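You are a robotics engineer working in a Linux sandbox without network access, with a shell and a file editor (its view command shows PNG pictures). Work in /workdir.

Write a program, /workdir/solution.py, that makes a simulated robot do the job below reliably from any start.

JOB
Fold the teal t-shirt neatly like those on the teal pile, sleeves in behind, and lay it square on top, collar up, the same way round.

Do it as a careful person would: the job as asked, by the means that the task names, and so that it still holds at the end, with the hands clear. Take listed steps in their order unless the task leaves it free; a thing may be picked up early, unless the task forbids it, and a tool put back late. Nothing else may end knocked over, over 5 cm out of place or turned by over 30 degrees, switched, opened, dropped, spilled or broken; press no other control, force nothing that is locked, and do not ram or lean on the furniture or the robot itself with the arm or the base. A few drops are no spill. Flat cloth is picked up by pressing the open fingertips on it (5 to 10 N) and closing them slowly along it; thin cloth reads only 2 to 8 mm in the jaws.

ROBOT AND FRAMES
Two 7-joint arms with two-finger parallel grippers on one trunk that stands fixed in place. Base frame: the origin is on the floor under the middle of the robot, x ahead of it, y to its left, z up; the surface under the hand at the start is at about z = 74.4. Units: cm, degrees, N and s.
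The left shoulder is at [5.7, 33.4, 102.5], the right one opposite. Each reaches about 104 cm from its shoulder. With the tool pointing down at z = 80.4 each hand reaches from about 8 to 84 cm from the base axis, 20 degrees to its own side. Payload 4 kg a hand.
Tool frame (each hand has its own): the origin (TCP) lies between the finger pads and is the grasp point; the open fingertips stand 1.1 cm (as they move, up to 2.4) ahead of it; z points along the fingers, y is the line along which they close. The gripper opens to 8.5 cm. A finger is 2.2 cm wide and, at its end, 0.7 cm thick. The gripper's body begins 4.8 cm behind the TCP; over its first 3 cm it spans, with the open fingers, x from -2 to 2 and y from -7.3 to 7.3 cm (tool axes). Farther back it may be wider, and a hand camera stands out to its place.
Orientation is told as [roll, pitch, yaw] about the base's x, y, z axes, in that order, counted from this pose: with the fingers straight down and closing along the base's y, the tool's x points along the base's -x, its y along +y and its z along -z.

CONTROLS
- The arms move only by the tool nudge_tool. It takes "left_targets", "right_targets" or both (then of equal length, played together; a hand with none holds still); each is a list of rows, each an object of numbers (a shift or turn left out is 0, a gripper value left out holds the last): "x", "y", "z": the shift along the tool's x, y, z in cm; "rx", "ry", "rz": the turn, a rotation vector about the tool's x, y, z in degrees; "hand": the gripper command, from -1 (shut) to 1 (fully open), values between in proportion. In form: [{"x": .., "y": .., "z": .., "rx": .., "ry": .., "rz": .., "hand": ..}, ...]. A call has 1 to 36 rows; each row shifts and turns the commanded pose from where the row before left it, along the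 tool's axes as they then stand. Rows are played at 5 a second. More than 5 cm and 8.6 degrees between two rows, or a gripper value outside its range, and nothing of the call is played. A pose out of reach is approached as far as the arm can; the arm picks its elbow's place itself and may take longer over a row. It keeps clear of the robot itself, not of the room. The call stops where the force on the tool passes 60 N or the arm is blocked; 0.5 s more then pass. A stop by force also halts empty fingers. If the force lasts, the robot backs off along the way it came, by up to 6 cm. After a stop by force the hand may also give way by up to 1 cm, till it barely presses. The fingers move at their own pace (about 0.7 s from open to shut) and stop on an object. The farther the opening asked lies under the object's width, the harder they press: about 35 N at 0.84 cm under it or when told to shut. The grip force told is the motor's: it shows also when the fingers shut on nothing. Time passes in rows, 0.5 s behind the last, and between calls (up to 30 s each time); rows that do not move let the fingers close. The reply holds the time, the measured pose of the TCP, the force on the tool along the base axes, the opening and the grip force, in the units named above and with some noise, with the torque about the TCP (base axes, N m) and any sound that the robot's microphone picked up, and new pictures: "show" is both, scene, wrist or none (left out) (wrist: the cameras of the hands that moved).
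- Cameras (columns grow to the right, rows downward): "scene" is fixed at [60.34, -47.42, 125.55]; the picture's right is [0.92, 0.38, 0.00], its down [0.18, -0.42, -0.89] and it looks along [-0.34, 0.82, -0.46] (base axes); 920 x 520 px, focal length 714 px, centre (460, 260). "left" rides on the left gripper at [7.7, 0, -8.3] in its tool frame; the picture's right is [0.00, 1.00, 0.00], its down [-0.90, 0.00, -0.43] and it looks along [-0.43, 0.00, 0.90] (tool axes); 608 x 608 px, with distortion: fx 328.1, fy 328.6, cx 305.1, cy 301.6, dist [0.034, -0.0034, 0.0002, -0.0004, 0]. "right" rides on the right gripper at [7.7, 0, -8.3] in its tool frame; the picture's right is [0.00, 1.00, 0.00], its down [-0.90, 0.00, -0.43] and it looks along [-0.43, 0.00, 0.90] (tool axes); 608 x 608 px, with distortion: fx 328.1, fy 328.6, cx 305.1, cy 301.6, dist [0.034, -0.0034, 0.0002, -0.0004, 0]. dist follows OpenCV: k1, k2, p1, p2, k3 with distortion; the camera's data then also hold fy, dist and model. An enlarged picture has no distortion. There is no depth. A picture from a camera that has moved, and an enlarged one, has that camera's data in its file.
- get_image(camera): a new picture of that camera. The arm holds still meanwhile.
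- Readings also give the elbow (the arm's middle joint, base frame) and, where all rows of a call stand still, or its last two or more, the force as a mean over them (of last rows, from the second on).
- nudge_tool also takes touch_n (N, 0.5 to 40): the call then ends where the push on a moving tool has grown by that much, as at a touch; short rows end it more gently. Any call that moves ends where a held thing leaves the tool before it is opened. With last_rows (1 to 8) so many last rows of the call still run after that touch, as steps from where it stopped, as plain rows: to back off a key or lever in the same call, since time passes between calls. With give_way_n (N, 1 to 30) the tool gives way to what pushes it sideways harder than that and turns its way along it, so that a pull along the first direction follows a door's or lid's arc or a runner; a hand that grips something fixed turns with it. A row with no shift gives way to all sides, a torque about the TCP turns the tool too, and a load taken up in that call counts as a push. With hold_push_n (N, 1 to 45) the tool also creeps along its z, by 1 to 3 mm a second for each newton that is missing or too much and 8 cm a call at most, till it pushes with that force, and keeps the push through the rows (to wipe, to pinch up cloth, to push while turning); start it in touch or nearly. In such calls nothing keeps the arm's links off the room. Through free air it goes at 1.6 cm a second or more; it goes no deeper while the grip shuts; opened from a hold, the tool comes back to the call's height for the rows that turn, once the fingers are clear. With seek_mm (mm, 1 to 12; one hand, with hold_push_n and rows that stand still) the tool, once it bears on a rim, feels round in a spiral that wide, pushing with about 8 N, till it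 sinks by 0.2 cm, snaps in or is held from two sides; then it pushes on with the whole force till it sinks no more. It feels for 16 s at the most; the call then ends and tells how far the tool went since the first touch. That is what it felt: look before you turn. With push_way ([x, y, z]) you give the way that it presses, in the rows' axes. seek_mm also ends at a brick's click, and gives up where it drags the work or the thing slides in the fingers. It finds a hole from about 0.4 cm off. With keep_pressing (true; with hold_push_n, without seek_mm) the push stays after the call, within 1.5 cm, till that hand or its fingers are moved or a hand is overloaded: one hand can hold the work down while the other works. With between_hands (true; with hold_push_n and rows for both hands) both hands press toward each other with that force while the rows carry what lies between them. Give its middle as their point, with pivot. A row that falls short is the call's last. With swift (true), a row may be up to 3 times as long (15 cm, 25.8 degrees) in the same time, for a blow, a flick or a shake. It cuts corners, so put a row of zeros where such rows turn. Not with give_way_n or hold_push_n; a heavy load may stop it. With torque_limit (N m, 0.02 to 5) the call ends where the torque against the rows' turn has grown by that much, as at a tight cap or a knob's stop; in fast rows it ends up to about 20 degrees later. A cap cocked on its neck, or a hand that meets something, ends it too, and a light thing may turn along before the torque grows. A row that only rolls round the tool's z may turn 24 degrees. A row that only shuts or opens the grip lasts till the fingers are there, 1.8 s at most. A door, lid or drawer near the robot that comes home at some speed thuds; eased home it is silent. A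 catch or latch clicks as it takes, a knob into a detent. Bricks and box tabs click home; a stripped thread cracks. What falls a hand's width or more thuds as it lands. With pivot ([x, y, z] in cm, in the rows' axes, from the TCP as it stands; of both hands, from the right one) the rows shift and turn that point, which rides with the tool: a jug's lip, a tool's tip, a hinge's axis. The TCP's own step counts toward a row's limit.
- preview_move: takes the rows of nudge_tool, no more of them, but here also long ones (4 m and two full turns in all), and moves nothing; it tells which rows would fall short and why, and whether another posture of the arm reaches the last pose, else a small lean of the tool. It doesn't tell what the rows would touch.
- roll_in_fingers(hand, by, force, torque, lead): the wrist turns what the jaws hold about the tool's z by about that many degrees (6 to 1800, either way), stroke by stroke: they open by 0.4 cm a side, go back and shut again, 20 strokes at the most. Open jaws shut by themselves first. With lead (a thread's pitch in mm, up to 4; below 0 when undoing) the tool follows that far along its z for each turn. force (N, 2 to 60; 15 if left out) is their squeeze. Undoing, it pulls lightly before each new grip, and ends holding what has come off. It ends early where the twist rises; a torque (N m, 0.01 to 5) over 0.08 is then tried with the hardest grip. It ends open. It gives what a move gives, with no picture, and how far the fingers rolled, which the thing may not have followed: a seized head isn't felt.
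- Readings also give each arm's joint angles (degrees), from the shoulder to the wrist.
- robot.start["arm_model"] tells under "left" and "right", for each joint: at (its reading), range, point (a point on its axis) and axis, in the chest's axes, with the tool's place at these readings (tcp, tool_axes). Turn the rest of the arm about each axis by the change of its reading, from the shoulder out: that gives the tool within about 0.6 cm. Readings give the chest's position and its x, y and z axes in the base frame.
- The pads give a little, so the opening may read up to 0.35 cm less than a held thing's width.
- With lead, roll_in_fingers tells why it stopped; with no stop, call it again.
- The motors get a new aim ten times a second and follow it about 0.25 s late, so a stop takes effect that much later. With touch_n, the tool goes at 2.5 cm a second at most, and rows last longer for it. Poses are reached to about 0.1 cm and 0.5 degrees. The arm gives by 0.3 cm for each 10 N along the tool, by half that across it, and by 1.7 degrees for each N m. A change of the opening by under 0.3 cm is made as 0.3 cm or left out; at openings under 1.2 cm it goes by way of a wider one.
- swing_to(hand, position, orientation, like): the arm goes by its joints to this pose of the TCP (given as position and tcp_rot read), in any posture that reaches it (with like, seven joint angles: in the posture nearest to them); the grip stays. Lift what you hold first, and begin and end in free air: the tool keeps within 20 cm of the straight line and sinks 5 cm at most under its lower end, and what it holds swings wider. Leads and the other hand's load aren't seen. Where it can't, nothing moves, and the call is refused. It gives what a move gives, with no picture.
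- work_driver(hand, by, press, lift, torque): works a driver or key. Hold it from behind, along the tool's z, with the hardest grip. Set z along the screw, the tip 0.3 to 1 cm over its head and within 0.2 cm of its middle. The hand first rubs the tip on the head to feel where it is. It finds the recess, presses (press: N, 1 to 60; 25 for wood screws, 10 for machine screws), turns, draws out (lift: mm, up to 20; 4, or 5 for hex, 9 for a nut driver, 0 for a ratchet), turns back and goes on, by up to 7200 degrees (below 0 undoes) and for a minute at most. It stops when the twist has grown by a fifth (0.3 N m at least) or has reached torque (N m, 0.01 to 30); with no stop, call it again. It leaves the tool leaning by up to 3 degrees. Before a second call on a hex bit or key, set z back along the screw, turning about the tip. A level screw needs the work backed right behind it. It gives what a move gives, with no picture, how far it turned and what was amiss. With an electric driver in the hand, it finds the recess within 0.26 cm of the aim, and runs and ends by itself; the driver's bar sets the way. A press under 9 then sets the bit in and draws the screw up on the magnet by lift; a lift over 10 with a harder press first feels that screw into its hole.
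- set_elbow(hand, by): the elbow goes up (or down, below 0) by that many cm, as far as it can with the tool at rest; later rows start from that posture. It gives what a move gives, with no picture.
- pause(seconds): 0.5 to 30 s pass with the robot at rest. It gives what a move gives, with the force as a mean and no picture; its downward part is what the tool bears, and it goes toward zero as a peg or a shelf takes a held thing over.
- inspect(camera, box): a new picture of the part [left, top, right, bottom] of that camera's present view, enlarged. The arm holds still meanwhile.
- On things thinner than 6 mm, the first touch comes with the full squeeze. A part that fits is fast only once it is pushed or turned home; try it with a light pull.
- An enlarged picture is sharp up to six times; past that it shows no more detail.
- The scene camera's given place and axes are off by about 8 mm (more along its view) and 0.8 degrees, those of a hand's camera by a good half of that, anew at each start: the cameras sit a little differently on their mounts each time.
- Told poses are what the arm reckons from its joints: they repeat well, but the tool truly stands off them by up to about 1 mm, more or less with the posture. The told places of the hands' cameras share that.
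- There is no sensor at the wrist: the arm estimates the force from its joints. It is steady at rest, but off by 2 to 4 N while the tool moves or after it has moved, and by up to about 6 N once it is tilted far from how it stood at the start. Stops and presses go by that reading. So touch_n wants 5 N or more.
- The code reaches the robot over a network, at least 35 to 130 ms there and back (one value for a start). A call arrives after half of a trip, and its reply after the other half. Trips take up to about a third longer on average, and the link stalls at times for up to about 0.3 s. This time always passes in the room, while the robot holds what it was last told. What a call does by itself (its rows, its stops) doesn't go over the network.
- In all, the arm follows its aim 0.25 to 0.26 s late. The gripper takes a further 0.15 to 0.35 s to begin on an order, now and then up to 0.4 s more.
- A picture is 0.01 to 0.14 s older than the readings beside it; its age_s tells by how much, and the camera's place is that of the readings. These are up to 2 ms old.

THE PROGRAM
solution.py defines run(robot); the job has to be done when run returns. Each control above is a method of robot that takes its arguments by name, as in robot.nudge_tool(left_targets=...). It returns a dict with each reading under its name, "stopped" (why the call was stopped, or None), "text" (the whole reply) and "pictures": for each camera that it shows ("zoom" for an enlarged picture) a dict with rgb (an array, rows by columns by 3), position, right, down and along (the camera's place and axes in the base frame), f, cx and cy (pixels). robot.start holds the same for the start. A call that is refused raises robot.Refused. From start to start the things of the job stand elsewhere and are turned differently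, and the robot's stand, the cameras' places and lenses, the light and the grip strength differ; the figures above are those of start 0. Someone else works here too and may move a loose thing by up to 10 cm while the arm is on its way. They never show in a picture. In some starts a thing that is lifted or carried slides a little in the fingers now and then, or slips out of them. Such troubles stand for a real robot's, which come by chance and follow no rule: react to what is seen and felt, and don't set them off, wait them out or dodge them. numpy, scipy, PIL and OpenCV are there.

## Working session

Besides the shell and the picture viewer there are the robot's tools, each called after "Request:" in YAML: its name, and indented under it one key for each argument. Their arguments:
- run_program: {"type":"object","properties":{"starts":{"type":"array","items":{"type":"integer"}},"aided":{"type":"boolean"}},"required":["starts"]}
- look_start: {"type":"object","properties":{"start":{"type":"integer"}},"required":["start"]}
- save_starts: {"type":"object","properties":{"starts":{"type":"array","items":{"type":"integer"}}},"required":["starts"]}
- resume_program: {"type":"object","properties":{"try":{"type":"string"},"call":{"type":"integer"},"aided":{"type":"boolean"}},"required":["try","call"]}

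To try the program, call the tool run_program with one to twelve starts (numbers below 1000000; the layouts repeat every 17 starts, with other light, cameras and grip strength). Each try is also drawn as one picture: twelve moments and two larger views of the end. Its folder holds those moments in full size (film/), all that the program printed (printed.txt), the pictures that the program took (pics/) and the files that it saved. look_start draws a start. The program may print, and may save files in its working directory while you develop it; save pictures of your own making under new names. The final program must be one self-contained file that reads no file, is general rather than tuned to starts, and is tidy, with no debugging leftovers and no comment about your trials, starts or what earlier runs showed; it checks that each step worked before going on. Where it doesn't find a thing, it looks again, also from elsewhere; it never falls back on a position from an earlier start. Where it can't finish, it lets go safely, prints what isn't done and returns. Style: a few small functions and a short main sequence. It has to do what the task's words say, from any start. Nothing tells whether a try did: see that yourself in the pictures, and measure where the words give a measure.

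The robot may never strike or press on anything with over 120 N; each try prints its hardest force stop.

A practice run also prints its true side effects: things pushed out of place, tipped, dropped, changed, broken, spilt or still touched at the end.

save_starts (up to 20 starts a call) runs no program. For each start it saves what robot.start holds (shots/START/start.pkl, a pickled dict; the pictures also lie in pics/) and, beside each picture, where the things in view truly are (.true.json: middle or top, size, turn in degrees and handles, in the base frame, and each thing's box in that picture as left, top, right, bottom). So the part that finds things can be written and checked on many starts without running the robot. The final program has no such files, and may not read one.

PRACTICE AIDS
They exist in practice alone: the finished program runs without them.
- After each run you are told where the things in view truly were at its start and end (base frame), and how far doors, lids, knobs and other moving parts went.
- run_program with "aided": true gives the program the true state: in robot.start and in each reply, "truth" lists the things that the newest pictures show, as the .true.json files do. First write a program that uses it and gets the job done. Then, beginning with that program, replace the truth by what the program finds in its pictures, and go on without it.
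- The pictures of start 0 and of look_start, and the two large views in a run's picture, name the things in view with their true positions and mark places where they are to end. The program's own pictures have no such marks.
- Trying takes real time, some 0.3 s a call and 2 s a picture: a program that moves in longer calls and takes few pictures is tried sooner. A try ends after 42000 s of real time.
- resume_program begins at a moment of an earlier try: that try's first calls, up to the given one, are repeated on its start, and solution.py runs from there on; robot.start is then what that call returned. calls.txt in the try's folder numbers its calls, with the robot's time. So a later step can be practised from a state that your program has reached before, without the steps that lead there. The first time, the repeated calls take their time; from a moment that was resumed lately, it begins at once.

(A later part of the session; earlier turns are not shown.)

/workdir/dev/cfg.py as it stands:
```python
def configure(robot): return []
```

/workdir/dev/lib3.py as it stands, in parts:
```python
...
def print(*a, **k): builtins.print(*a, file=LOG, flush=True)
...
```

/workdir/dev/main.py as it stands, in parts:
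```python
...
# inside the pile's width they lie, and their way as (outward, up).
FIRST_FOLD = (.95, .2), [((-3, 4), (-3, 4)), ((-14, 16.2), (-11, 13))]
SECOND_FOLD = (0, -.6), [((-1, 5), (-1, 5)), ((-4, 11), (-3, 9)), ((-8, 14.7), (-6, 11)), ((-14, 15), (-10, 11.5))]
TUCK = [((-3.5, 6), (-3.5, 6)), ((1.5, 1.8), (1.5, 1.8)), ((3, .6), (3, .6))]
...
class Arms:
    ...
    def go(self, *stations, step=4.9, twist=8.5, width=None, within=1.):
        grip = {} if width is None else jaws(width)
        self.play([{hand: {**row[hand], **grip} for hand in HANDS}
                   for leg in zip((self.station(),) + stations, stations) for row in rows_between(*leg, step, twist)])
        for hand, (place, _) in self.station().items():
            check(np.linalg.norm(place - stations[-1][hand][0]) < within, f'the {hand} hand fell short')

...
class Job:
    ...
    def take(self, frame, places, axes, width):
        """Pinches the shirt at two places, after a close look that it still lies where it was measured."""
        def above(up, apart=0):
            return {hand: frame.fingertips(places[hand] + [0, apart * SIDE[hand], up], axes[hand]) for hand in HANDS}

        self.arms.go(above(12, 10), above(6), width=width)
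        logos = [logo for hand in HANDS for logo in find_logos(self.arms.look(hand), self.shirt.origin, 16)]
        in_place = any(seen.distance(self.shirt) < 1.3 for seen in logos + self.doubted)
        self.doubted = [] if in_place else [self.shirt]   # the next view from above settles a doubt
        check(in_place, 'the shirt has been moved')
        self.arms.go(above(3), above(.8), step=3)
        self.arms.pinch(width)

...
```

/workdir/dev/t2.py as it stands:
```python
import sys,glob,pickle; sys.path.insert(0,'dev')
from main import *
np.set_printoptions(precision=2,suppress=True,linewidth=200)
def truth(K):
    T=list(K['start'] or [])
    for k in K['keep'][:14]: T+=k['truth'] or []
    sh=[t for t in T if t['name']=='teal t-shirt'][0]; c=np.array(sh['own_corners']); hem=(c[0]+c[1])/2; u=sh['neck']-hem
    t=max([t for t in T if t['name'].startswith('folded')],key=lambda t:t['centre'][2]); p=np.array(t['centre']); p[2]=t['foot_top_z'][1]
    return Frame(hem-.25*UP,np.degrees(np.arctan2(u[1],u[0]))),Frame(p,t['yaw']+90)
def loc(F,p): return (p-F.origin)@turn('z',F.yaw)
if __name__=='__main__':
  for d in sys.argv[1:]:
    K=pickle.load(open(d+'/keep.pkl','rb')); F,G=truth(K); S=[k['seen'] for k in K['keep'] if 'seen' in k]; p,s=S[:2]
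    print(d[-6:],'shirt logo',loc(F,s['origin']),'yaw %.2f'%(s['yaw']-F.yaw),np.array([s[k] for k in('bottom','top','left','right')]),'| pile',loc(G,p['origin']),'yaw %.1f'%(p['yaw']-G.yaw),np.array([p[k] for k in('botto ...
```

View /workdir/pics/fa.png

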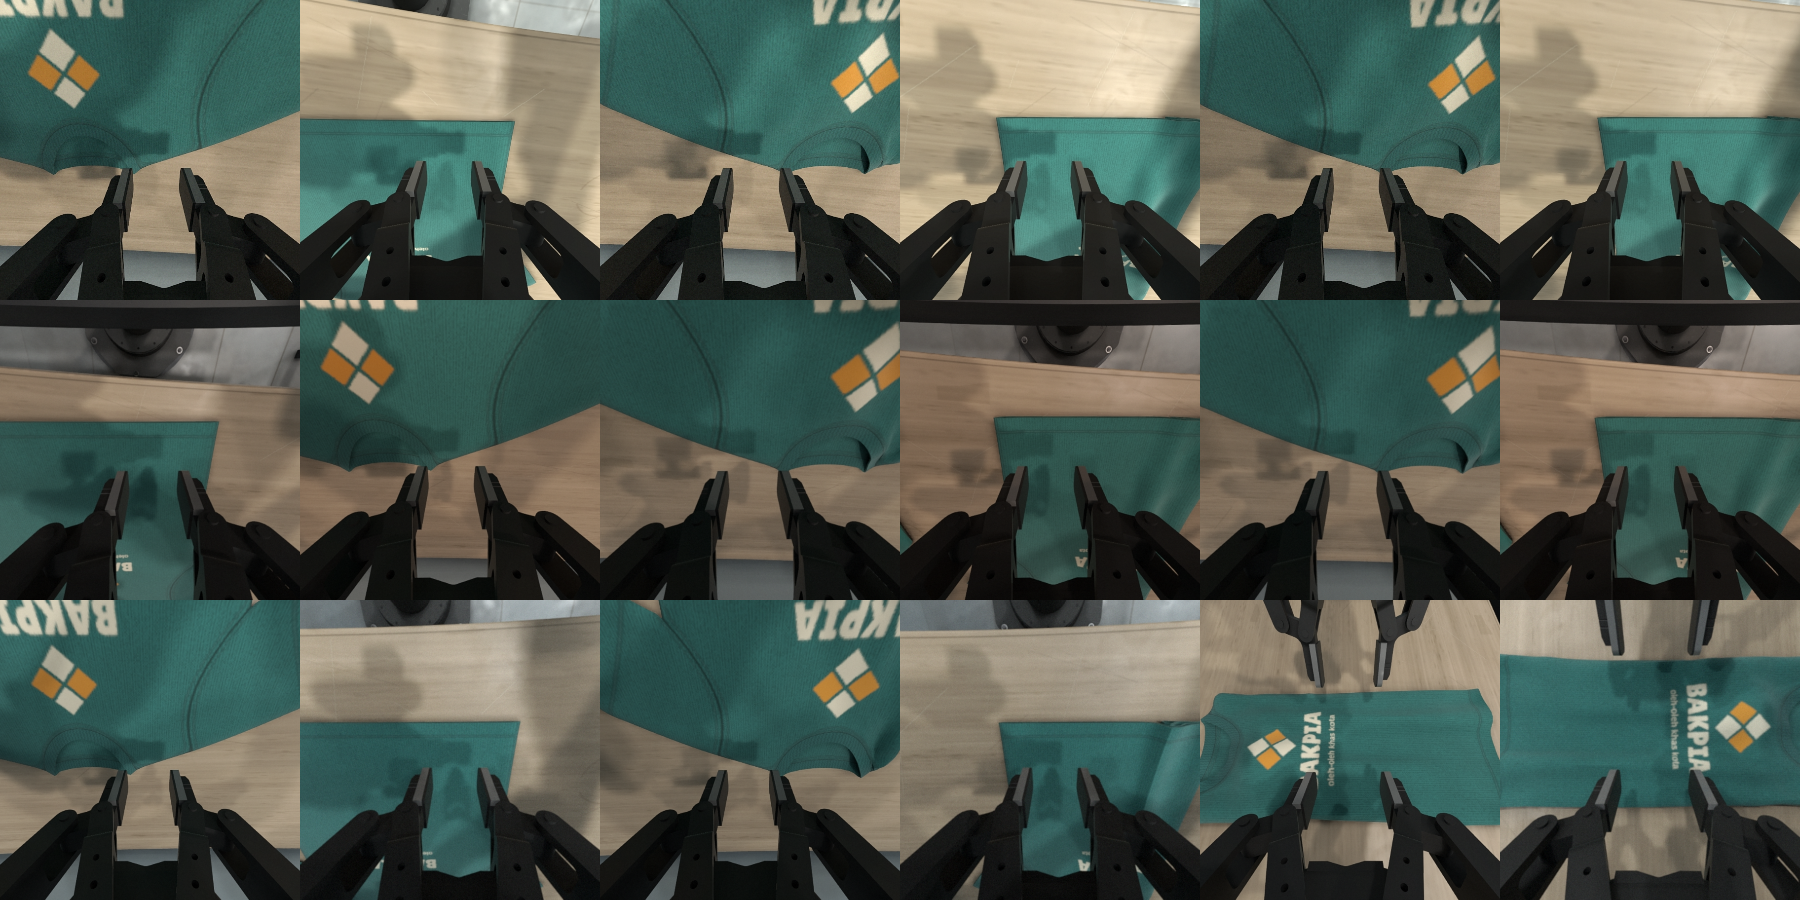

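```bash
cd /workdir && for d in runs/014* runs/015*; do echo -n "${d#runs/} "; grep SEEN $d/log.txt | awk '{print}' | grep -v "u -[0-9]\.\|u -1[0-9]\." | sed -E 's/.*yaw ([-0-9.]+) u ([-0-9.]+) L/\1 L/' | awk '{a[NR]=$0} END{print a[2] " => " a[NR]}' | tr -s ' '; done
```

```text
014_start170017  SEEN left [59.95 21.01 74.67] yaw 1.1 skew 1.4 u -28.3..11.2 L [6.1 7.6 7.4 7.2 7. ] R [14.9 14.9 14.8 22.4 17.2] => SEEN left [60.33 16.94 74.67] yaw 1.6 skew -0.1 u -28.3..10.6 L [8.8 8.7 8.3 8. 8.2] R [7.8 7.9 8. 7.8 7.4]
014_start170018  SEEN left [58.16 7.39 75.03] yaw -1.7 skew 0.4 u -28.1..11.1 L [5.5 7.6 7.6 7.5 7.6] R [14.5 14.6 14.6 22.6 16.8] => SEEN left [58.35 3.3 75.03] yaw -1.5 skew -0.6 u -28.0..10.7 L [8.8 8.6 8.3 8.1 8.3] R [8.2 8. 7.9 7.7 7.5]
014_start170021  SEEN left [59.41 -5.09 75.01] yaw 3.4 skew -0.1 u -28.5..11.1 L [5.5 8. 8. 7.8 7.6] R [14.6 14.6 14.6 22.5 17.1] => SEEN left [59.73 -9.16 75.01] yaw 3.1 skew 0.0 u -28.4..10.9 L [8.8 9. 8.8 8.4 8.9] R [7.7 7.9 8. 7.8 7.6]
014_start170022  SEEN left [59.37 9.06 75.28] yaw 8.8 skew 0.8 u -28.3..11.2 L [7.1 7.7 7.7 7.4 7.2] R [14.7 14.7 14.7 22.4 17.2] => SEEN left [60.17 4.91 75.28] yaw 8.9 skew 0.4 u -28.3..11.0 L [8.6 8.4 8.1 8.1 8.3] R [7.8 8.1 8.2 8.1 8. ]
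014_start170024  SEEN left [59.14 12.19 74.43] yaw -1.6 skew 0.6 u -28.5..11.0 L [7.3 7.5 7.5 7.3 7.3] R [15. 14.9 14.8 22.5 17.4] => SEEN left [59.09 8.02 74.43] yaw -1.4 skew -1.6 u -28.2..10.8 L [9. 8.7 8.2 8. 8.2] R [8.3 8.3 8. 7.9 7.6]
014_start170025  SEEN left [58.09 9.39 74.49] yaw 20.0 skew 1.7 u -28.4..11.0 L [7.1 7.3 7.1 7. 6.7] R [15. 14.9 14.8 22.5 17.5] => SEEN left [59.55 5.48 74.49] yaw 19.5 skew -0.9 u -28.2..10.7 L [8.3 8. 7.7 7.6 7.7] R [8.4 8.2 8.3 8.1 7.9]
014_start170027  SEEN left [61.05 -3.77 75.4 ] yaw 14.2 skew 0.3 u -28.4..10.9 L [7.6 7.8 7.7 7.4 7.2] R [14.8 14.7 14.7 22.3 17.3] => SEEN left [62.1 -7.8 75.4] yaw 14.4 skew 0.1 u -28.1..10.7 L [9.1 9. 8.5 8.3 8.4] R [8. 7.9 8. 7.9 7.8]
014_start170029  SEEN left [57.28 18.2 75.94] yaw -4.4 skew 0.9 u -28.1..11.2 L [7.2 7.4 7.5 7.3 7.2] R [14.7 14.8 14.7 22.5 17.4] => SEEN left [57.07 14.08 75.94] yaw -3.8 skew 0.7 u -28.1..10.8 L [9.1 9.2 9.1 8.9 8.9] R [8.1 7.9 7.9 7.8 7.6]
014_start170031  SEEN left [63.88 -5.49 74.93] yaw -5.1 skew 1.2 u -28.2..11.2 L [5.6 7.4 7.3 7.1 6.9] R [14.9 14.9 14.9 22.5 17.3] => SEEN left [63.7 -9.64 74.93] yaw -4.3 skew -1.2 u -28.3..10.7 L [8. 8.1 8.2 8.1 8.2] R [7.5 7.7 7.9 7.8 7.7]
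014_start170033  SEEN left [ 5.970e+01 -5.000e-02 7.545e+01] yaw 17.2 skew 0.5 u -28.2..11.1 L [7.6 7.8 7.7 7.4 7.1] R [14.9 14.8 14.7 22.3 17.4] => SEEN left [61.14 -3.9 75.45] yaw 17.5 skew 1.8 u -28.3..10.5 L [8.8 9. 8.9 8.6 8.7] R [7.7 7.8 7.8 7.8 7.4]
014_start170038  SEEN left [59.73 -5.27 74.08] yaw 2.7 skew 0.3 u -28.3..11.2 L [7.7 7.7 7.6 7.4 7.3] R [14.9 14.8 14.7 22.5 17.3] => SEEN left [59.86 -9.36 74.08] yaw 2.9 skew 1.0 u -28.2..11.0 L [8.7 8.6 8.3 8.3 8.2] R [8.2 8.2 8.2 8.2 8. ]
014_start170041  SEEN left [58.82 12.84 75.75] yaw -1.1 skew 1.2 u -28.2..11.3 L [5.6 7.5 7.6 7.4 7.2] R [14.7 14.7 14.7 22.5 17. ] => SEEN left [59. 8.54 75.75] yaw -1.0 skew -0.5 u -28.2..10.6 L [8.9 8.7 8.5 8.2 8.5] R [7.8 8. 7.9 7.8 7.7]
015_start510002 7.4 L [8.6 8.4 8.2 8.1 8.2] R [-14.4 -14.4 -14.5 -22.5 -17. ] => 6.7 L [10. 9.8 9.3 9.2 9.4] R [-9. -9. -9. -8.7 -8.4]
015_start510003 -1.3 L [7.4 7.6 7.7 7.5 7.5] R [-14.7 -14.7 -14.6 -22.4 -17.1] => -0.4 L [8.7 8.7 8.4 8.2 8.3] R [-9. -8.9 -9. -8.6 -8.6]
015_start510004 3.0 L [8.8 8.4 8.2 8.1 8.2] R [-14.5 -14.5 -14.6 -22.5 -16.8] => 3.2 L [ 9.7 10.1 9.9 9.6 9.7] R [-8.8 -8.8 -8.9 -8.8 -8.6]
015_start510006 -8.9 L [8.1 8.1 8.2 7.9 7.7] R [-14.4 -14.4 -14.4 -22. -16.9] => -7.8 L [9.1 9.2 9.1 8.8 8.9] R [-8.7 -8.8 -8.9 -8.7 -8.5]
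015_start510007 -1.3 L [7.8 7.9 7.9 7.9 8. ] R [-14.5 -14.6 -14.6 -22.5 -16.9] => -0.5 L [9. 9.1 8.8 8.5 8.7] R [-8.6 -8.8 -8.8 -8.6 -8.5]
015_start510008 19.8 L [7.8 7.9 7.9 7.6 7.6] R [-14.7 -14.6 -14.5 -22.1 -17.4] => 19.8 L [8.8 8.8 8.6 8.4 8.5] R [-9. -9. -9.2 -9. -9.1]
015_start510009 0.7 L [9.2 8.4 8.1 8. 8. ] R [-14.5 -14.4 -14.4 -22.3 -17.2] => 0.0 L [10.1 10. 9.6 9.5 9.7] R [-8.7 -8.7 -8.7 -8.6 -8.6]
015_start510010 13.6 L [7.8 8. 8. 7.9 7.9] R [-14.5 -14.5 -14.5 -22.4 -17. ] => 14.3 L [9.2 9.2 8.9 8.6 9.1] R [-8.7 -8.7 -8.8 -8.6 -8.5]
015_start510011 0.4 L [8.5 8.4 8.2 8.1 8.1] R [-14.3 -14.4 -14.3 -22.6 -16.7] => -0.3 L [10.7 9.8 9.3 9.1 9.4] R [-9.4 -9.2 -9.1 -8.6 -8.3]
015_start510013 17.6 L [8. 8.1 8.1 7.9 7.8] R [-14.5 -14.5 -14.5 -22.3 -17. ] => 17.6 L [9.3 9.4 9.2 9. 9. ] R [-8.6 -8.7 -8.8 -8.5 -8.3]
015_start510015 -9.9 L [7.7 7.9 8. 7.9 8.1] R [-14.7 -14.6 -14.6 -22.4 -17.1] => -8.8 L [9.4 9.3 9.2 9. 9.4] R [-8.6 -8.6 -8.7 -8.6 -8.5]
015_start510016 16.1 L [8. 8. 8. 8. 7.9] R [-14.4 -14.4 -14.4 -22.2 -17.1] => 16.1 L [10. 9.9 9.5 9.3 9.7] R [-8.7 -8.8 -8.8 -8.5 -8.5]
```

```bash
cd /workdir && cp dev/main.py dev/main_015.py && python3 - <<'E'
s=open('dev/main.py').read()
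s=s.replace("FIRST_FOLD = (.95, .2), [((-3, 4), (-3, 4)), ((-14, 16.2), (-11, 13))]","FIRST_FOLD = (1.4, .7), [((-3, 4), (-3, 4)), ((-14, 16.5), (-11, 13))]")
s=s.replace("SECOND_FOLD = (0, -.6), [((-1, 5), (-1, 5)), ((-4, 11), (-3, 9)), ((-8, 14.7), (-6, 11)), ((-14, 15), (-10, 11.5))]","SECOND_FOLD = (.3, -.2), [((-1, 5), (-1, 5)), ((-4, 11), (-3, 9)), ((-8, 14.8), (-6, 11)), ((-14, 15.1), (-10, 11.5))]")
s=s.replace("self.arms.go(above(12, 10), above(6), width=width)","self.arms.go(above(13, 10), above(9), width=width)")
open('dev/main.py','w').write(s)
E
diff dev/main_015.py dev/main.py; cat dev/main.py dev/hook.py dev/cfg.py > solution.py; python3 -c "print([ (s,s%17) for s in range(340000,340017)])"
```

```text
29,30c29,30
< FIRST_FOLD = (.95, .2), [((-3, 4), (-3, 4)), ((-14, 16.2), (-11, 13))]
< SECOND_FOLD = (0, -.6), [((-1, 5), (-1, 5)), ((-4, 11), (-3, 9)), ((-8, 14.7), (-6, 11)), ((-14, 15), (-10, 11.5))]
---
> FIRST_FOLD = (1.4, .7), [((-3, 4), (-3, 4)), ((-14, 16.5), (-11, 13))]
> SECOND_FOLD = (.3, -.2), [((-1, 5), (-1, 5)), ((-4, 11), (-3, 9)), ((-8, 14.8), (-6, 11)), ((-14, 15.1), (-10, 11.5))]
342c342
<         self.arms.go(above(12, 10), above(6), width=width)
---
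>         self.arms.go(above(13, 10), above(9), width=width)
[(340000, 0), (340001, 1), (340002, 2), (340003, 3), (340004, 4), (340005, 5), (340006, 6), (340007, 7), (340008, 8), (340009, 9), (340010, 10), (340011, 11), (340012, 12), (340013, 13), (340014, 14), (340015, 15), (340016, 16)]
```

Request:
run_program:
  starts: [340000,340001,340002,340004,340005,340009,340010,340011,340012,340014,340016,510011]

```text
start 340000: the program ran to its end; ended at 152 s after 85 calls; force stops 0; side effects: none; picture: runs/016_start340000/film.png
truly, at the start (base frame, cm): teal t-shirt middle [52.0, 16.7, 75.1], its own corners (two of the hem, then the upper outer ends) [[31.3, 31.4, 75.1], [31.8, 1.2, 75.2], [62.5, -6.2, 75.2], [61.7, 39.9, 75.2]], the middle of its top edge [70.0, 17.0, 75.1], 100% lying open; folded teal t-shirt middle [52.4, -32.5, 80.0], turned -103.0 degrees; folded teal t-shirt middle [51.9, -33.3, 77.9], turned -102.0 degrees; folded teal t-shirt middle [52.5, -32.8, 75.9], turned -104.0 degrees
truly, at the end (base frame, cm): teal t-shirt middle [51.5, -32.5, 82.5], its own corners (two of the hem, then the upper outer ends) [[60.0, -31.5, 82.0], [57.7, -35.2, 81.9], [56.3, -29.8, 83.1], [54.6, -34.1, 82.8]], the middle of its top edge [61.4, -34.7, 81.2], 28% lying open; folded teal t-shirt middle [52.4, -32.5, 80.0], turned -103.0 degrees; folded teal t-shirt middle [52.5, -32.8, 75.9], turned -104.0 degrees; folded teal t-shirt middle [51.9, -33.3, 77.9], turned -102.0 degrees
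The shirt lies folded on the pile.

start 340001: the program ran to its end; ended at 130 s after 85 calls; force stops 0; side effects: none; picture: runs/016_start340001/film.png
truly, at the start (base frame, cm): teal t-shirt middle [50.8, 3.5, 74.8], its own corners (two of the hem, then the upper outer ends) [[30.2, 18.5, 74.7], [30.4, -11.6, 74.8], [61.0, -19.5, 74.9], [60.8, 26.6, 74.9]], the middle of its top edge [68.8, 3.6, 74.7], 100% lying open; folded teal t-shirt middle [49.8, -38.8, 79.6], turned -83.0 degrees; folded teal t-shirt middle [49.8, -39.2, 77.6], turned -82.0 degrees; folded teal t-shirt middle [50.3, -38.5, 75.6], turned -84.0 degrees
truly, at the end (base frame, cm): teal t-shirt middle [49.1, -39.3, 82.0], its own corners (two of the hem, then the upper outer ends) [[56.1, -33.7, 81.6], [57.6, -44.1, 81.4], [52.7, -34.6, 83.1], [52.7, -40.0, 82.3]], the middle of its top edge [59.1, -38.1, 80.8], 29% lying open; folded teal t-shirt middle [49.8, -38.8, 79.6], turned -83.0 degrees; folded teal t-shirt middle [50.3, -38.5, 75.6], turned -84.0 degrees; folded teal t-shirt middle [49.8, -39.2, 77.6], turned -82.0 degrees
The shirt lies folded on the pile.

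start 340002: the program ran to its end; ended at 156 s after 85 calls; force stops 0; side effects: none; picture: runs/016_start340002/film.png
truly, at the start (base frame, cm): teal t-shirt middle [51.3, 14.0, 73.6], its own corners (two of the hem, then the upper outer ends) [[29.0, 26.1, 73.5], [33.1, -3.7, 73.6], [64.5, -7.4, 73.6], [58.2, 38.2, 73.6]], the middle of its top edge [69.2, 16.5, 73.5], 100% lying open; folded teal t-shirt middle [39.8, -28.4, 78.4], turned -74.0 degrees; folded teal t-shirt middle [39.8, -28.7, 76.4], turned -73.0 degrees; folded teal t-shirt middle [40.2, -28.0, 74.3], turned -75.0 degrees
truly, at the end (base frame, cm): teal t-shirt middle [39.2, -28.6, 80.9], its own corners (two of the hem, then the upper outer ends) [[45.9, -23.2, 80.4], [47.5, -29.1, 80.5], [42.7, -24.4, 82.0], [43.4, -25.9, 80.8]], the middle of its top edge [48.4, -25.9, 79.6], 28% lying open; folded teal t-shirt middle [39.8, -28.4, 78.4], turned -74.0 degrees; folded teal t-shirt middle [40.2, -28.0, 74.3], turned -75.0 degrees; folded teal t-shirt middle [39.8, -28.7, 76.4], turned -73.0 degrees
The shirt lies folded on the pile.

start 340004: the program ran to its end; ended at 185 s after 106 calls; force stops 0; side effects: none; picture: runs/016_start340004/film.png
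truly, at the start (base frame, cm): teal t-shirt middle [51.9, -9.6, 73.3], its own corners (two of the hem, then the upper outer ends) [[30.7, 4.4, 73.3], [32.2, -25.7, 73.4], [63.2, -32.1, 73.4], [60.8, 13.9, 73.4]], the middle of its top edge [69.9, -8.7, 73.3], 100% lying open; folded teal t-shirt middle [44.7, -51.6, 78.2], turned -116.0 degrees; folded teal t-shirt middle [44.0, -52.2, 76.1], turned -114.0 degrees; folded teal t-shirt middle [44.8, -51.8, 74.1], turned -117.0 degrees
truly, at the end (base frame, cm): teal t-shirt middle [49.8, -10.0, 75.1], its own corners (two of the hem, then the upper outer ends) [[48.5, -2.1, 73.6], [48.8, -15.2, 73.3], [50.7, -8.5, 73.2], [47.2, -9.0, 74.3]], the middle of its top edge [53.4, -9.6, 73.3], 23% lying open; folded teal t-shirt middle [44.7, -51.6, 78.2], turned -116.0 degrees; folded teal t-shirt middle [44.8, -51.8, 74.1], turned -117.0 degrees; folded teal t-shirt middle [44.0, -52.2, 76.1], turned -114.0 degrees
TROUBLE t=140 the left hand fell short
Not done: halve the shirt and lay it on the pile, have it lie neat and square (the print is not to be seen).

start 340005: the program ran to its end; ended at 133 s after 85 calls; force stops 0; side effects: none; picture: runs/016_start340005/film.png
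truly, at the start (base frame, cm): teal t-shirt middle [52.2, 3.7, 74.6], its own corners (two of the hem, then the upper outer ends) [[29.6, 15.3, 74.5], [34.3, -14.4, 74.6], [65.8, -17.4, 74.6], [58.5, 28.0, 74.6]], the middle of its top edge [70.0, 6.5, 74.5], 100% lying open; folded teal t-shirt middle [46.4, -42.4, 79.4], turned -69.0 degrees; folded teal t-shirt middle [46.5, -42.8, 77.4], turned -68.0 degrees; folded teal t-shirt middle [46.8, -41.9, 75.3], turned -71.0 degrees
truly, at the end (base frame, cm): teal t-shirt middle [46.3, -42.8, 81.9], its own corners (two of the hem, then the upper outer ends) [[52.0, -36.3, 82.0], [54.1, -43.1, 82.4], [49.5, -38.3, 82.8], [50.2, -39.4, 81.1]], the middle of its top edge [55.6, -39.1, 80.5], 28% lying open; folded teal t-shirt middle [46.4, -42.4, 79.4], turned -69.0 degrees; folded teal t-shirt middle [46.8, -41.9, 75.3], turned -71.0 degrees; folded teal t-shirt middle [46.5, -42.8, 77.4], turned -68.0 degrees
The shirt lies folded on the pile.

start 340009: the program ran to its end; ended at 134 s after 85 calls; force stops 0; side effects: none; picture: runs/016_start340009/film.png
truly, at the start (base frame, cm): teal t-shirt middle [50.6, 12.6, 73.3], its own corners (two of the hem, then the upper outer ends) [[29.7, 27.1, 73.2], [30.4, -3.0, 73.3], [61.2, -10.2, 73.3], [60.1, 35.8, 73.3]], the middle of its top edge [68.6, 13.0, 73.2], 100% lying open; folded teal t-shirt middle [49.1, -27.7, 78.1], turned -68.0 degrees; folded teal t-shirt middle [49.1, -28.0, 76.1], turned -67.0 degrees; folded teal t-shirt middle [49.4, -27.2, 74.0], turned -70.0 degrees
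truly, at the end (base frame, cm): teal t-shirt middle [48.4, -28.2, 80.5], its own corners (two of the hem, then the upper outer ends) [[54.2, -23.8, 81.1], [56.7, -30.1, 80.4], [51.2, -23.2, 80.9], [53.9, -28.3, 80.6]], the middle of its top edge [57.6, -24.2, 79.3], 29% lying open; folded teal t-shirt middle [49.0, -27.7, 78.1], turned -68.0 degrees; folded teal t-shirt middle [49.1, -28.0, 76.1], turned -67.0 degrees; folded teal t-shirt middle [49.4, -27.2, 74.0], turned -70.0 degrees
The shirt lies folded on the pile.

start 340010: the program ran to its end; ended at 134 s after 85 calls; force stops 0; side effects: none; picture: runs/016_start340010/film.png
truly, at the start (base frame, cm): teal t-shirt middle [54.5, -9.5, 74.1], its own corners (two of the hem, then the upper outer ends) [[31.0, 0.2, 74.1], [38.2, -29.0, 74.1], [69.8, -29.4, 74.2], [58.8, 15.3, 74.2]], the middle of its top edge [72.0, -5.2, 74.0], 100% lying open; folded teal t-shirt middle [54.7, -44.6, 79.0], turned -84.0 degrees; folded teal t-shirt middle [54.7, -45.0, 76.9], turned -83.0 degrees; folded teal t-shirt middle [55.2, -44.3, 74.9], turned -86.0 degrees
truly, at the end (base frame, cm): teal t-shirt middle [54.0, -45.1, 81.3], its own corners (two of the hem, then the upper outer ends) [[61.1, -43.0, 82.2], [60.7, -46.2, 80.9], [58.2, -41.1, 81.9], [58.8, -44.2, 81.2]], the middle of its top edge [64.0, -43.9, 80.1], 28% lying open; folded teal t-shirt middle [54.7, -44.6, 79.0], turned -84.0 degrees; folded teal t-shirt middle [55.2, -44.3, 74.9], turned -86.0 degrees; folded teal t-shirt middle [54.7, -45.0, 76.9], turned -83.0 degrees
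The shirt lies folded on the pile.

start 340011: the program ran to its end; ended at 129 s after 85 calls; force stops 0; side effects: none; picture: runs/016_start340011/film.png
truly, at the start (base frame, cm): teal t-shirt middle [45.2, -3.7, 73.6], its own corners (two of the hem, then the upper outer ends) [[24.7, 11.3, 73.5], [24.7, -18.8, 73.6], [55.3, -26.7, 73.6], [55.2, 19.4, 73.6]], the middle of its top edge [63.2, -3.6, 73.5], 100% lying open; folded teal t-shirt middle [36.8, -37.5, 78.4], turned -88.0 degrees; folded teal t-shirt middle [36.8, -37.9, 76.3], turned -87.0 degrees; folded teal t-shirt middle [37.3, -37.3, 74.3], turned -89.0 degrees
truly, at the end (base frame, cm): teal t-shirt middle [36.5, -38.3, 80.9], its own corners (two of the hem, then the upper outer ends) [[43.6, -35.2, 81.2], [43.3, -39.4, 81.4], [42.3, -36.6, 81.4], [41.5, -37.8, 80.6]], the middle of its top edge [46.6, -37.4, 79.5], 28% lying open; folded teal t-shirt middle [36.8, -37.5, 78.4], turned -88.0 degrees; folded teal t-shirt middle [37.3, -37.3, 74.3], turned -89.0 degrees; folded teal t-shirt middle [36.8, -37.9, 76.3], turned -87.0 degrees
The shirt lies folded on the pile.

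start 340012: the program ran to its end; ended at 139 s after 85 calls; force stops 0; side effects: none; picture: runs/016_start340012/film.png
truly, at the start (base frame, cm): teal t-shirt middle [49.3, 14.5, 73.6], its own corners (two of the hem, then the upper outer ends) [[29.8, 30.7, 73.5], [28.0, 0.7, 73.6], [58.0, -9.1, 73.6], [60.8, 36.8, 73.6]], the middle of its top edge [67.3, 13.3, 73.5], 100% lying open; folded teal t-shirt middle [47.8, -29.9, 78.4], turned -57.0 degrees; folded teal t-shirt middle [47.9, -31.1, 76.4], turned -56.0 degrees; folded teal t-shirt middle [48.0, -30.1, 74.3], turned -59.0 degrees
truly, at the end (base frame, cm): teal t-shirt middle [47.2, -30.6, 80.8], its own corners (two of the hem, then the upper outer ends) [[52.3, -21.1, 80.3], [55.3, -29.1, 80.7], [49.1, -25.1, 81.1], [51.0, -28.5, 80.5]], the middle of its top edge [55.6, -25.1, 79.6], 28% lying open; folded teal t-shirt middle [47.8, -29.9, 78.4], turned -57.0 degrees; folded teal t-shirt middle [47.9, -31.1, 76.4], turned -56.0 degrees; folded teal t-shirt middle [48.0, -30.1, 74.3], turned -59.0 degrees
The shirt lies folded on the pile.

start 340014: the program ran to its end; ended at 138 s after 85 calls; force stops 0; side effects: none; picture: runs/016_start340014/film.png
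truly, at the start (base frame, cm): teal t-shirt middle [55.9, -9.3, 74.0], its own corners (two of the hem, then the upper outer ends) [[36.5, 7.2, 73.9], [34.5, -22.9, 74.0], [64.4, -32.9, 74.0], [67.6, 13.0, 74.0]], the middle of its top edge [73.9, -10.5, 73.9], 100% lying open; folded teal t-shirt middle [37.8, -47.2, 78.8], turned -80.0 degrees; folded teal t-shirt middle [37.8, -47.6, 76.7], turned -79.0 degrees; folded teal t-shirt middle [38.2, -46.8, 74.7], turned -81.0 degrees
truly, at the end (base frame, cm): teal t-shirt middle [37.1, -47.4, 81.2], its own corners (two of the hem, then the upper outer ends) [[43.1, -41.6, 81.5], [44.6, -48.7, 81.3], [41.6, -43.1, 81.7], [41.8, -47.2, 81.3]], the middle of its top edge [46.9, -45.6, 80.0], 30% lying open; folded teal t-shirt middle [37.8, -47.2, 78.8], turned -80.0 degrees; folded teal t-shirt middle [38.2, -46.8, 74.7], turned -81.0 degrees; folded teal t-shirt middle [37.8, -47.6, 76.7], turned -79.0 degrees
The shirt lies folded on the pile.

start 340016: the program ran to its end; ended at 138 s after 85 calls; force stops 0; side effects: none; picture: runs/016_start340016/film.png
truly, at the start (base frame, cm): teal t-shirt middle [53.3, -6.3, 73.6], its own corners (two of the hem, then the upper outer ends) [[29.3, 2.2, 73.5], [38.1, -26.6, 73.6], [69.7, -25.4, 73.6], [56.3, 18.7, 73.6]], the middle of its top edge [70.6, -1.1, 73.5], 100% lying open; folded teal t-shirt middle [44.2, -49.6, 78.4], turned -70.0 degrees; folded teal t-shirt middle [44.2, -50.0, 76.4], turned -69.0 degrees; folded teal t-shirt middle [44.5, -49.1, 74.3], turned -71.0 degrees
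truly, at the end (base frame, cm): teal t-shirt middle [43.4, -49.7, 81.0], its own corners (two of the hem, then the upper outer ends) [[50.0, -45.0, 80.5], [51.1, -49.9, 80.5], [46.7, -46.3, 81.2], [48.1, -49.6, 80.1]], the middle of its top edge [52.3, -45.9, 79.6], 28% lying open; folded teal t-shirt middle [44.2, -49.6, 78.4], turned -70.0 degrees; folded teal t-shirt middle [44.5, -49.1, 74.3], turned -71.0 degrees; folded teal t-shirt middle [44.2, -50.0, 76.4], turned -69.0 degrees
The shirt lies folded on the pile.

start 510011: the program ran to its end; ended at 132 s after 85 calls; force stops 0; side effects: none; picture: runs/016_start510011/film.png
truly, at the start (base frame, cm): teal t-shirt middle [45.2, -3.7, 73.3], its own corners (two of the hem, then the upper outer ends) [[24.7, 11.3, 73.2], [24.7, -18.8, 73.3], [55.3, -26.7, 73.3], [55.2, 19.4, 73.3]], the middle of its top edge [63.2, -3.6, 73.2], 100% lying open; folded teal t-shirt middle [36.8, -37.5, 78.1], turned -88.0 degrees; folded teal t-shirt middle [36.8, -37.9, 76.1], turned -87.0 degrees; folded teal t-shirt middle [37.3, -37.3, 74.0], turned -89.0 degrees
truly, at the end (base frame, cm): teal t-shirt middle [36.6, -38.1, 80.6], its own corners (two of the hem, then the upper outer ends) [[45.0, -34.3, 79.7], [44.6, -40.8, 80.0], [41.2, -34.4, 81.3], [39.8, -38.4, 80.2]], the middle of its top edge [46.7, -38.0, 79.2], 28% lying open; folded teal t-shirt middle [36.8, -37.5, 78.1], turned -88.0 degrees; folded teal t-shirt middle [37.3, -37.3, 74.0], turned -89.0 degrees; folded teal t-shirt middle [36.8, -37.9, 76.1], turned -87.0 degrees
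The shirt lies folded on the pile.
```

```bash
cd /workdir && grep -n -B8 -A22 "TROUBLE the left" runs/016_start340004/log.txt | cut -c1-260; python3 dev/an3.py pics/m.png 3 $(ls -d runs/016* | grep -v 340004)
```

```text
51-ift_by_middle>measure>measure>go_to_look t=121.2 l [53.23, -3.32, 102.55] [-0.1, 25.4, 93.2] F[-0.5, 1.7, 1.1] w8.51 g0 | r [41.58, -57.44, 100.17] [0.0, 25.5, -115.0] F[-2.3, 1.5, 0.1] w8.51 g0 | 
52-   SEEN left [59.55 -9.46 74.34] yaw 3.0 u -27.9..10.9 L [9.2 9.2 8.9 8.7 9. ] R [-8.1 -8.  -7.9 -8.  -8. ]
53-lay_on_pile>lift_by_middle>take>go       t=124.9 l [49.8, -3.23, 84.66] [0.0, 45.0, 93.0] F[-0.9, 2.4, 1.0] w5.32 g0 | r [50.37, -15.16, 84.76] [0.0, 30.1, -86.9] F[-0.5, 1.9, 2.8] w5.32 g0 | 
54-lay_on_pile>lift_by_middle>take>go       t=126.6 l [49.85, -3.1, 76.37] [0.0, 45.1, 92.9] F[0.2, 2.9, 2.7] w5.32 g0 | r [50.41, -15.11, 76.56] [-0.1, 30.2, -86.9] F[-0.6, 3.5, 0.7] w5.32 g0 | 
55-lay_on_pile>lift_by_middle>take>pinch    t=131.0 l [49.98, -3.27, 75.92] [-0.2, 45.3, 93.1] F[0.3, 4.4, 6.7] w0.68 g27 | r [50.53, -15.27, 76.11] [0.0, 30.2, -87.2] F[-0.4, 2.2, 8.0] w0.68 g23 | 
56-lay_on_pile>lift_by_middle>go            t=134.8 l [53.65, -2.59, 100.77] [0.4, 57.6, 93.0] F[-0.3, 4.6, -0.1] w0.68 g27 | r [54.4, -15.18, 101.14] [-0.2, 42.7, -86.9] F[-0.2, 1.8, 0.1] w0.65 g22 | 
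57-lay_on_pile>follow_pile>go               t=139.3 l [55.6, -51.27, 101.12] [-56.5, 41.6, 77.0] F[-1.8, 0.8, 0.7] w0.65 g24 | r [52.58, -62.58, 101.92] [-0.4, 43.0, -116.4] F[3.4, 3.5, 0.8] w0.65 g22 | 
58-lay_on_pile>go                           t=140.3 l [55.66, -51.26, 101.22] [-56.4, 41.7, 77.0] F[-1.3, 0.1, 0.8] w0.65 g24 | r [52.52, -62.61, 101.92] [0.6, 43.0, -115.6] F[3.7, 3.1, 0.6] w0.65 g22 | 
59:TROUBLE the left hand fell short time_s: 140.3
60-left_position: [55.66, -51.26, 101.22]
61-left_tcp_rot: [-56.4, 41.7, 77.0]
62-left_ft_force: [-1.3, 0.1, 0.8]
63-left_wrist_torque: [-0.02, 0.33, -0.31]
64-left_width: 0.65
65-left_gripper_force: 23.8
66-left_joint angles: [68.8, 79.8, 46.1, 1.6, -4.6, 45.0, -2.7]
67-left_elbow: [21.68, -5.39, 109.52]
68-left hand out of reach, approached as far as the arm can: row 1 (row 1: joint 4 at its end (1 is at the shoulder); short by 0.6 cm and 1.0 degrees)
69-right_position: [52.52, -62.61, 101.92]
70-right_tcp_rot: [0.6, 43.0, -115.6]
71-right_ft_force: [3.7, 3.1, 0.6]
72-right_wrist_torque: [-0.28, 0.32, 0.33]
73-right_width: 0.65
74-right_gripper_force: 21.7
75-right_joint angles: [-75.7, 62.9, -73.9, 55.2, 16.0, 90.4, 86.3]
76-right_elbow: [14.19, -69.3, 122.19]
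77-left joints allow a turn about the tool's z of: [170.0, -170.0]
78-right joints allow a turn about the tool's z of: [290.0, -110.0]
79-chest position: [0.02, -0.0, 102.49]
80-chest axes: [[1.0, 0.0, 0.0], [0.0, 1.0, 0.0], [0.0, 0.0, 1.0]]
81-put_back>go                              t=148.5 l [49.73, -3.09, 80.66] [-0.5, 45.0, 92.8] F[-2.0, 2.5, 2.6] w0.51 g40 | r [50.24, -15.18, 80.97] [0.0, 30.3, -86.8] F[-1.0, 4.7, 2.9] w0.65 g21 | 
340000  strip 17.5 17.2 16.8 16.6 16.5 off -0.1 | a -10.0..10.1 v -9.1..8.3 w 17.3 16.9 16.9 16.8 fill 0.91 logo [ 0.2 -0.5] yaw 0.8 w0.68 w0.68
340001  strip 16.8 16.7 16.3 16.3 16.3 off 0.1 | a -9.9..10.3 v -9.2..8.6 w 16.7 16.9 17.6 17.8 fill 0.92 logo [ 0.  -0.4] yaw 0.1 w0.68 w0.71
340002  strip 16.7 16.3 16.1 16.1 16.3 off -0.0 | a -9.8..10.0 v -8.9..9.0 w 16.3 16.6 17.2 17.9 fill 0.90 logo [-0.1  0.1] yaw 0.0 w0.59 w0.65
340005  strip 16.7 16.8 16.3 16.2 16.2 off -0.0 | a -9.4..10.4 v -9.2..8.2 w 16.6 16.6 16.9 17.3 fill 0.92 logo [ 0.6 -0.5] yaw 1.1 w0.67 w0.67
340009  strip 16.9 16.8 16.4 16.5 16.5 off 0.1 | a -9.8..10.0 v -9.3..9.2 w 16.7 17.0 18.3 18.1 fill 0.89 logo [ 0.1 -0.1] yaw 0.1 w0.48 w0.68
340010  strip 16.3 16.3 16.1 16.2 16.3 off -0.0 | a -10.1..10.2 v -8.8..8.1 w 16.4 16.7 16.8 16.6 fill 0.92 logo [ 0.1 -0.3] yaw -1.4 w0.83 w0.68
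340011  strip 16.3 16.3 16.1 16.1 16.1 off -0.1 | a -9.5..10.2 v -10.1..7.9 w 16.4 16.3 17.2 17.6 fill 0.89 logo [ 0.5 -0.6] yaw 0.0 w0.65 w0.58
340012  strip 15.4 15.7 15.9 16.2 16.1 off -0.2 | a -10.0..10.3 v -9.0..8.4 w 16.5 16.5 17.1 17.4 fill 0.90 logo [-0.4 -0.2] yaw 0.2 w0.59 w0.66
340014  strip 16.8 16.7 16.4 16.3 16.8 off 0.3 | a -9.9..10.3 v -9.6..10.0 w 16.5 17.5 18.8 19.4 fill 0.88 logo [-0.1 -0.6] yaw 2.1 w0.53 w0.60
340016  strip 16.2 16.5 16.5 16.3 16.2 off -0.4 | a -9.9..10.1 v -8.6..9.0 w 16.6 16.8 17.1 17.4 fill 0.90 logo [-0.2  0.6] yaw 2.2 w0.72 w0.72
510011  strip 16.7 16.5 16.2 16.1 16.1 off 0.1 | a -9.3..10.4 v -9.2..8.0 w 16.8 16.4 16.8 17.1 fill 0.93 logo [ 0.6 -0.8] yaw 0.5 w0.72 w0.72
```

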